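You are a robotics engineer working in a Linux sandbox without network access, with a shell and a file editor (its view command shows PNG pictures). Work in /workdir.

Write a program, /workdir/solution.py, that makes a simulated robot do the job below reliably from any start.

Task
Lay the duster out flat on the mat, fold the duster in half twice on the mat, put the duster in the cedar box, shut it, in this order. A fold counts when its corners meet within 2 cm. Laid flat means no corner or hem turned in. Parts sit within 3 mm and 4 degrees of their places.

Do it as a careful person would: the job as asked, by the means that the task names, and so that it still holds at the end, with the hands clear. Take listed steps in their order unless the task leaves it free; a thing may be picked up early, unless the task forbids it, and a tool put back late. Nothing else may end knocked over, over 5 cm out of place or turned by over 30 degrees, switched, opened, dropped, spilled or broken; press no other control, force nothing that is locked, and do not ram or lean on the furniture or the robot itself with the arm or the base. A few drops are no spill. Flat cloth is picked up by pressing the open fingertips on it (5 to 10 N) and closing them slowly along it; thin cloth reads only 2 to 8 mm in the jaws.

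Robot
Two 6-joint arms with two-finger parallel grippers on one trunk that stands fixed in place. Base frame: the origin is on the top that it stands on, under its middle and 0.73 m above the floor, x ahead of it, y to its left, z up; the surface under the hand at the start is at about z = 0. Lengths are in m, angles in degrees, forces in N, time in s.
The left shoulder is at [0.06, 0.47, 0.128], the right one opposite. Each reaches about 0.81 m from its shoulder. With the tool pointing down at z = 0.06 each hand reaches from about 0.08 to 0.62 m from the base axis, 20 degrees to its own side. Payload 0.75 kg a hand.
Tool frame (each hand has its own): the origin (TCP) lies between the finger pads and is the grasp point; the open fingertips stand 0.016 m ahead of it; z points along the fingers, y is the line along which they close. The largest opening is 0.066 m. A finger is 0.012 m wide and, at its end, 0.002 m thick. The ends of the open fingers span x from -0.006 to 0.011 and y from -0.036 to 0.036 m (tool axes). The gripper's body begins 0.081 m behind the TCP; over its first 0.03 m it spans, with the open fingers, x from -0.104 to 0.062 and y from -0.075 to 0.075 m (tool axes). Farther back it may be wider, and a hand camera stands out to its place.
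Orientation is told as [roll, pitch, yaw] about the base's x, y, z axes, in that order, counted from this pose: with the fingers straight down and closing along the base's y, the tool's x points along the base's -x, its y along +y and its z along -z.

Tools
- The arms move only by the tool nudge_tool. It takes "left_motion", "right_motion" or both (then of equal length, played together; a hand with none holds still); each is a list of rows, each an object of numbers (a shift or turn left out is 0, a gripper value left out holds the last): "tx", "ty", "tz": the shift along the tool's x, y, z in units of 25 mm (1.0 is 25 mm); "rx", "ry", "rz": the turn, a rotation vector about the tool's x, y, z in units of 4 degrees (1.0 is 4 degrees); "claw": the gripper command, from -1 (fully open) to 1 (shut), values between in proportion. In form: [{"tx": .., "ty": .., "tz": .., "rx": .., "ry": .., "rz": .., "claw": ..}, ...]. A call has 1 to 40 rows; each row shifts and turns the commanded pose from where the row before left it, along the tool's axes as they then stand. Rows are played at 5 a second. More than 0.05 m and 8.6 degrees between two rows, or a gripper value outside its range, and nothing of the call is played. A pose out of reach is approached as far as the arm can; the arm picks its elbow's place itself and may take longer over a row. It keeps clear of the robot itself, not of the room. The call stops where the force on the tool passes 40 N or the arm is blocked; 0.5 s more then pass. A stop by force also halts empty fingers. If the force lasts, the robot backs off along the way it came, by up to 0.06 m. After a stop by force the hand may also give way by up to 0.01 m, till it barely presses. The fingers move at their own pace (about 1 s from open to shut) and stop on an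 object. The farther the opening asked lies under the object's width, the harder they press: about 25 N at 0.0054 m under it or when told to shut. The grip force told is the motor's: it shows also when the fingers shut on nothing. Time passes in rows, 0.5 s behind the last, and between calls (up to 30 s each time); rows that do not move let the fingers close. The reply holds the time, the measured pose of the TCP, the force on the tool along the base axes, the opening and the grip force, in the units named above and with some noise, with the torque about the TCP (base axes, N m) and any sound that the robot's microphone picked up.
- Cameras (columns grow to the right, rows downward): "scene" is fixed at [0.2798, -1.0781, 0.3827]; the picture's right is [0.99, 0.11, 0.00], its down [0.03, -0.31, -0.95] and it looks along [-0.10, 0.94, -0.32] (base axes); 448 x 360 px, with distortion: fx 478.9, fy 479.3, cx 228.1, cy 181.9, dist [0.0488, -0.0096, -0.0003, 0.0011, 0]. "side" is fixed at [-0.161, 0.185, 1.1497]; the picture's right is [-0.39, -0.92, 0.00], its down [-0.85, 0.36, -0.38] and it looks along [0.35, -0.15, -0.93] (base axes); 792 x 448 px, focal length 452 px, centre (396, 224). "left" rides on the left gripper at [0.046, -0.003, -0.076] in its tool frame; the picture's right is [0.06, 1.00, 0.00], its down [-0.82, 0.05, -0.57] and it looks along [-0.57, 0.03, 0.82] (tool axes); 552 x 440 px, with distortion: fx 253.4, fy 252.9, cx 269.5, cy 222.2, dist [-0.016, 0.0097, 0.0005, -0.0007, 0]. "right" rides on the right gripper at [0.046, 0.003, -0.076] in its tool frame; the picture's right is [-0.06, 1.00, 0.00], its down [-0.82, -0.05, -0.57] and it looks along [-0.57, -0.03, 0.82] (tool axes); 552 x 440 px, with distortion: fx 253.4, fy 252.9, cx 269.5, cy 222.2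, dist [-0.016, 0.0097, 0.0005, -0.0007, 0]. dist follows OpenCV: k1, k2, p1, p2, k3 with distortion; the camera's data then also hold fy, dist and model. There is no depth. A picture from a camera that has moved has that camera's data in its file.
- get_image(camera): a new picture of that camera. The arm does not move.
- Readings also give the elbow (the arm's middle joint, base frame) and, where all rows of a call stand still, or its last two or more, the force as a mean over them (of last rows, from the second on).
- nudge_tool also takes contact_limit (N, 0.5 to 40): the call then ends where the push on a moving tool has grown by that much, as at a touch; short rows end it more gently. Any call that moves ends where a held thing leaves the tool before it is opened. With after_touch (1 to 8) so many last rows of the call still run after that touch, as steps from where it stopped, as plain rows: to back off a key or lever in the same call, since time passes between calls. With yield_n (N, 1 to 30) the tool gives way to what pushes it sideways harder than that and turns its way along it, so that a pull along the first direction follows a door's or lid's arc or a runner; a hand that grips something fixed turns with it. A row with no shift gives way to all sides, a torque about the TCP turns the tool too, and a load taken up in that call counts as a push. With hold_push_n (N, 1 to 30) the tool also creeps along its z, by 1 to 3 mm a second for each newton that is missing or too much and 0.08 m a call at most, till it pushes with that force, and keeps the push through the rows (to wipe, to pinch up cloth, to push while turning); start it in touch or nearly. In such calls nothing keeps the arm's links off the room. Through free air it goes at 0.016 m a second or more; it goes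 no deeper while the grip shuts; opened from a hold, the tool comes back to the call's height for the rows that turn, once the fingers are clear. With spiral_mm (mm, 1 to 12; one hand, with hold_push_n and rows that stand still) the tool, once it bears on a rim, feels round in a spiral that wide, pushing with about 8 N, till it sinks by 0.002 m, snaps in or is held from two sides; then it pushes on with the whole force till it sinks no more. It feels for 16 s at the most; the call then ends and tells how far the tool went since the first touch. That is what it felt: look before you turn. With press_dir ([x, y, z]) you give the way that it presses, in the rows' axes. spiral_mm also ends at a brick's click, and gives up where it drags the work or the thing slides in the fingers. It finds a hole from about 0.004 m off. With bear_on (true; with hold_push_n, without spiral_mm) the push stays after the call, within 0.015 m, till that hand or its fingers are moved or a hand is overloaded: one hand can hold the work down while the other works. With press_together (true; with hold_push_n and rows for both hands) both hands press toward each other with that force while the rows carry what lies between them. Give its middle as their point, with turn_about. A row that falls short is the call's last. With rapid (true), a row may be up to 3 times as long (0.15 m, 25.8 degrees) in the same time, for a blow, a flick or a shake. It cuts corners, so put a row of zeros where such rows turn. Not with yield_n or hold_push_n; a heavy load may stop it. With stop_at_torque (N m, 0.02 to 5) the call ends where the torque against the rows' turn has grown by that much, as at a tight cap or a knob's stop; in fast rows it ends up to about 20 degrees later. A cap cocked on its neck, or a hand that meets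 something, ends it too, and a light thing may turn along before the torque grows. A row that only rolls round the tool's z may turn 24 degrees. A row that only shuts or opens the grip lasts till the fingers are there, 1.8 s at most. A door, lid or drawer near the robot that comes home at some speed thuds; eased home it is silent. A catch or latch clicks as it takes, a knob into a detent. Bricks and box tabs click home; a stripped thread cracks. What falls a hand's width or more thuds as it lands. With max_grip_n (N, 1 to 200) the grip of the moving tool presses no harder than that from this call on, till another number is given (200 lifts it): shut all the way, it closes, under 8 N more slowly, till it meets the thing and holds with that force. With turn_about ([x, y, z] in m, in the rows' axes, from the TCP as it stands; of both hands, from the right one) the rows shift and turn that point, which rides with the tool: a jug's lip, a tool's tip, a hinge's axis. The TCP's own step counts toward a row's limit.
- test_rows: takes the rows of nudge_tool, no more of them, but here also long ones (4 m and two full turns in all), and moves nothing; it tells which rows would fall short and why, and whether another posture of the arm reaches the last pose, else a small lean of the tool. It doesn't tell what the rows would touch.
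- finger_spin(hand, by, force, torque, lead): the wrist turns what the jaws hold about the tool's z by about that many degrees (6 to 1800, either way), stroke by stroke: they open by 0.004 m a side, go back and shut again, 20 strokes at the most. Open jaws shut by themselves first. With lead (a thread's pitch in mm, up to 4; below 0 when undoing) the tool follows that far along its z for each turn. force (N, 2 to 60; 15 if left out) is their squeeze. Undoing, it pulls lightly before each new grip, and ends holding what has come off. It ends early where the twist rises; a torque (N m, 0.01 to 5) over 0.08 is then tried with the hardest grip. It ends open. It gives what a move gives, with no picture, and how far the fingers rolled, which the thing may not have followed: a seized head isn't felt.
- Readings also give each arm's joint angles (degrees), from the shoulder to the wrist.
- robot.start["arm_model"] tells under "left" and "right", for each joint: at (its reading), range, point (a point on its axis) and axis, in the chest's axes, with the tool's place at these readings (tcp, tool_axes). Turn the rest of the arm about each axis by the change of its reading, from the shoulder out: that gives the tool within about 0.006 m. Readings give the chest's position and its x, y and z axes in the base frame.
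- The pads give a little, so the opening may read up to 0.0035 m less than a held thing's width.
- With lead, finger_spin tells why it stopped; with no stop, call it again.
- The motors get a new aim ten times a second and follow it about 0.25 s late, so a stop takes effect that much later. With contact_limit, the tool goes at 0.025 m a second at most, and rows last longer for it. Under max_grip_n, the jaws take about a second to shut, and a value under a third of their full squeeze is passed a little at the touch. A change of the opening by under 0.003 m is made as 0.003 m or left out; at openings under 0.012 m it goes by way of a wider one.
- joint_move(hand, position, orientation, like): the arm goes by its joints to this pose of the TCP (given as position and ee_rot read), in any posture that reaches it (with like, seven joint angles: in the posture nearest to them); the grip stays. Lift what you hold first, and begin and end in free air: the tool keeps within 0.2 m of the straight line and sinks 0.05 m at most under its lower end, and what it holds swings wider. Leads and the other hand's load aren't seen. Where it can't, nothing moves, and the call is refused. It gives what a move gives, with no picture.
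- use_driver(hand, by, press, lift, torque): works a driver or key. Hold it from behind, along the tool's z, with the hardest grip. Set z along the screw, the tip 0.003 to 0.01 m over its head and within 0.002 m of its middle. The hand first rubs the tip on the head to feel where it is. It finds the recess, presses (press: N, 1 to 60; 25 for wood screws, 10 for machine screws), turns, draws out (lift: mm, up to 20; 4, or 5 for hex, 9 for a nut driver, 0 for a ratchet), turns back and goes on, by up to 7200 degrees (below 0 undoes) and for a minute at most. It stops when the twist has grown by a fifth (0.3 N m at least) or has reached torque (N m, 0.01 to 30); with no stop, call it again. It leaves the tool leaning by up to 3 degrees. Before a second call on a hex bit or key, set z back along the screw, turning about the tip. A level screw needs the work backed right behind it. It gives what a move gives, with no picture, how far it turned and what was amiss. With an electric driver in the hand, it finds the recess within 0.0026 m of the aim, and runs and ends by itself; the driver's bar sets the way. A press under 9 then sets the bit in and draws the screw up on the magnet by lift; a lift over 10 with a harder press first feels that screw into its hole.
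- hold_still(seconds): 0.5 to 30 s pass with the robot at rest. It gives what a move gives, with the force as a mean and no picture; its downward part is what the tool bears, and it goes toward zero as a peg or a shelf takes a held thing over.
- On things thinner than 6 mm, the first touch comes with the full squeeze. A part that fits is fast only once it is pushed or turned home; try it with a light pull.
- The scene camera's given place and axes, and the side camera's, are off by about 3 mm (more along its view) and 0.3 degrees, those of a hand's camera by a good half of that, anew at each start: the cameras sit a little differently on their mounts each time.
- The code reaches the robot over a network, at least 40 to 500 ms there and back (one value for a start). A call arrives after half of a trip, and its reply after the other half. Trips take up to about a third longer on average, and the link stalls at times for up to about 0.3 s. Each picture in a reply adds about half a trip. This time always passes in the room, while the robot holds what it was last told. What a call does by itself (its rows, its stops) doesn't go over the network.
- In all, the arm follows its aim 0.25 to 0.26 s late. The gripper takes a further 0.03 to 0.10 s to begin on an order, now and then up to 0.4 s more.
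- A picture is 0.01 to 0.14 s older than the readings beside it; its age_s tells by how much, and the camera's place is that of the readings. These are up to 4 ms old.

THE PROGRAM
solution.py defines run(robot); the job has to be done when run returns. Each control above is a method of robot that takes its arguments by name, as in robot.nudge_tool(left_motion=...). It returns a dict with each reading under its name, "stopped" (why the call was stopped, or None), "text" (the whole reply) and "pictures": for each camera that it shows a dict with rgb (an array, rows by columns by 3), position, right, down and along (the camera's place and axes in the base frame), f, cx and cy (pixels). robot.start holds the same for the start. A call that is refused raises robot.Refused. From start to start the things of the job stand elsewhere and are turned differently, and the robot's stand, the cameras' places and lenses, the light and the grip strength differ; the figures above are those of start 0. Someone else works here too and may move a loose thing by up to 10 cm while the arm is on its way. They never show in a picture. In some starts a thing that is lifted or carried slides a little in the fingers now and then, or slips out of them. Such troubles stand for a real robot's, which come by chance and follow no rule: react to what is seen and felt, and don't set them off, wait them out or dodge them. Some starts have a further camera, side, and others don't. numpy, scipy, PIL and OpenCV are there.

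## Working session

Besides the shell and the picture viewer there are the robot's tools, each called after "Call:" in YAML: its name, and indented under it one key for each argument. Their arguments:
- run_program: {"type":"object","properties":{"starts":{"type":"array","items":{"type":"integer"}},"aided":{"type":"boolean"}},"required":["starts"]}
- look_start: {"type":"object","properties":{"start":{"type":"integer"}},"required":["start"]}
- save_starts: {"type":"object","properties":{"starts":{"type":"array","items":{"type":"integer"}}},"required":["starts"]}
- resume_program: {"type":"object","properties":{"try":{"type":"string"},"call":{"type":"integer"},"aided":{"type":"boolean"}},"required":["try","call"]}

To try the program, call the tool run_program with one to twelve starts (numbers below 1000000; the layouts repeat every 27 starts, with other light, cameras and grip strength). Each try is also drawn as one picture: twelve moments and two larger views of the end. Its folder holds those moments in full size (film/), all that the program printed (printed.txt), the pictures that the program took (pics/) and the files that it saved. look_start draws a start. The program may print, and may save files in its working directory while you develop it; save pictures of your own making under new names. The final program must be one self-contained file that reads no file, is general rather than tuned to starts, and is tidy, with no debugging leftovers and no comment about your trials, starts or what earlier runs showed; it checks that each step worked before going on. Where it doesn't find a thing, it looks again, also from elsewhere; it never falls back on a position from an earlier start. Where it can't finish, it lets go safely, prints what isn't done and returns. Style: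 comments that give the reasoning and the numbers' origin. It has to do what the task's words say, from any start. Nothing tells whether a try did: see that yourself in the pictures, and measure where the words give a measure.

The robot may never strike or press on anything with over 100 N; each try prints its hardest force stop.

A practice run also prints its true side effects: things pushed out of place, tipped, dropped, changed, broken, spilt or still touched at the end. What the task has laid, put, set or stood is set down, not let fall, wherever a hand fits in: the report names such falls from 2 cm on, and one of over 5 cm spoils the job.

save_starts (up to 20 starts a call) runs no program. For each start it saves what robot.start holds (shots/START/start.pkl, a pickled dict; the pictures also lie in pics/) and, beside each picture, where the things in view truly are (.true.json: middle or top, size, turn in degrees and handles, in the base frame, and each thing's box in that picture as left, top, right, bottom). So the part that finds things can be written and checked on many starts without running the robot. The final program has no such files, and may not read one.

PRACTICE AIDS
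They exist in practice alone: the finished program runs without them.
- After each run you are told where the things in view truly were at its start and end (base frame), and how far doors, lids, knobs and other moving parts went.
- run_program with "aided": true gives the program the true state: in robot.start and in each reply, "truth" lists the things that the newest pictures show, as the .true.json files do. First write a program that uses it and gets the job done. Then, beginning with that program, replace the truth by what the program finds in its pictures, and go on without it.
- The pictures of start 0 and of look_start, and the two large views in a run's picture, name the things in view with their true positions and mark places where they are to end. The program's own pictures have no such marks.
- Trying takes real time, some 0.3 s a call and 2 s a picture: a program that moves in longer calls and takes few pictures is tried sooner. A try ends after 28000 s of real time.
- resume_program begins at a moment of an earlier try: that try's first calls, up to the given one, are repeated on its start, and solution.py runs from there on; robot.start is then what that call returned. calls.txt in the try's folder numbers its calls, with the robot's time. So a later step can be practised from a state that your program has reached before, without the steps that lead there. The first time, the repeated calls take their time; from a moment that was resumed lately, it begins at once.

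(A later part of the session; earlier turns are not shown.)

View /workdir/runs/109_start119/film.png

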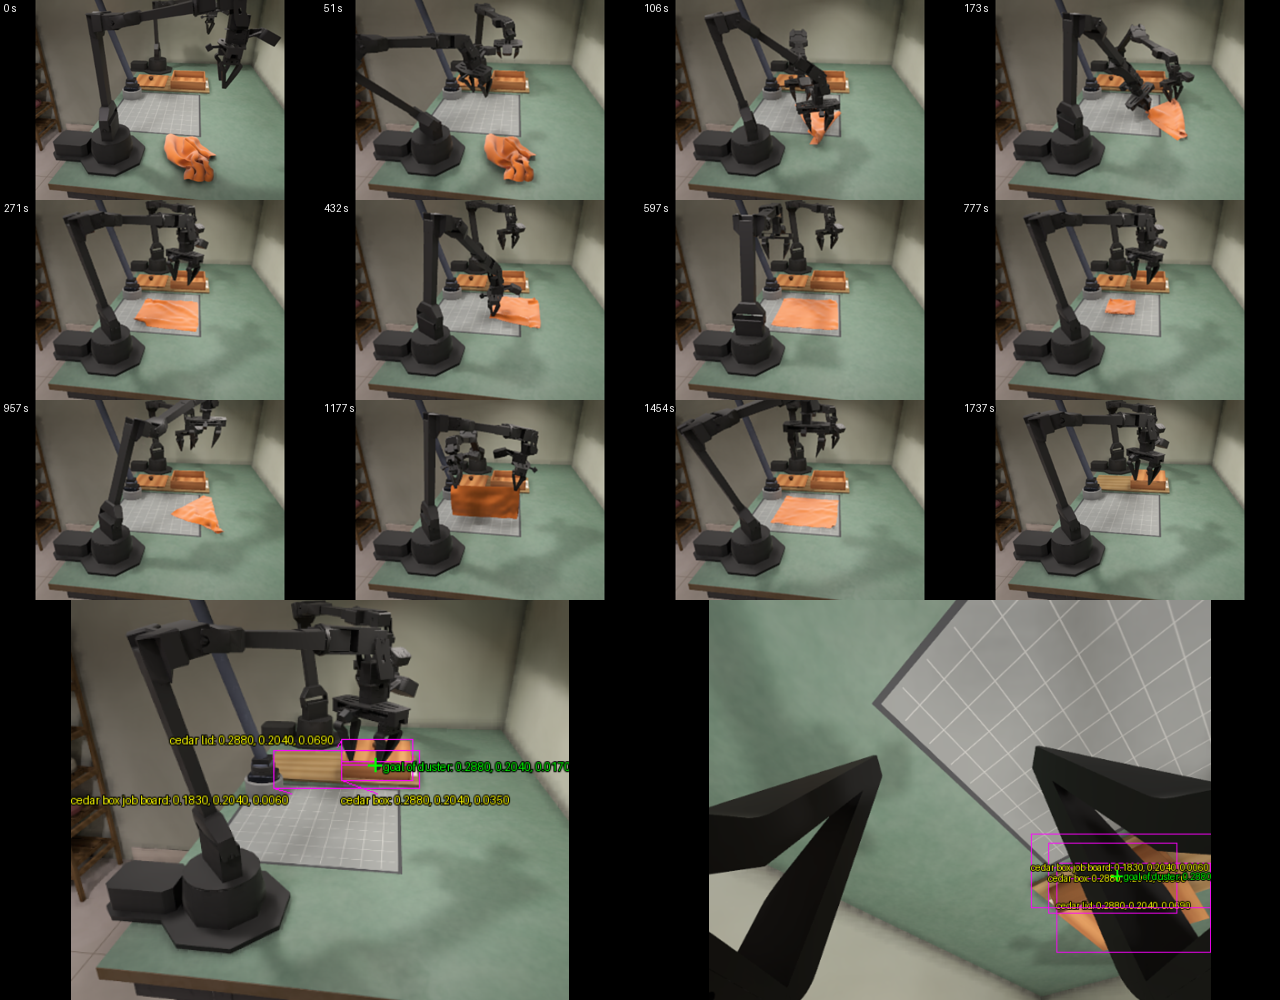

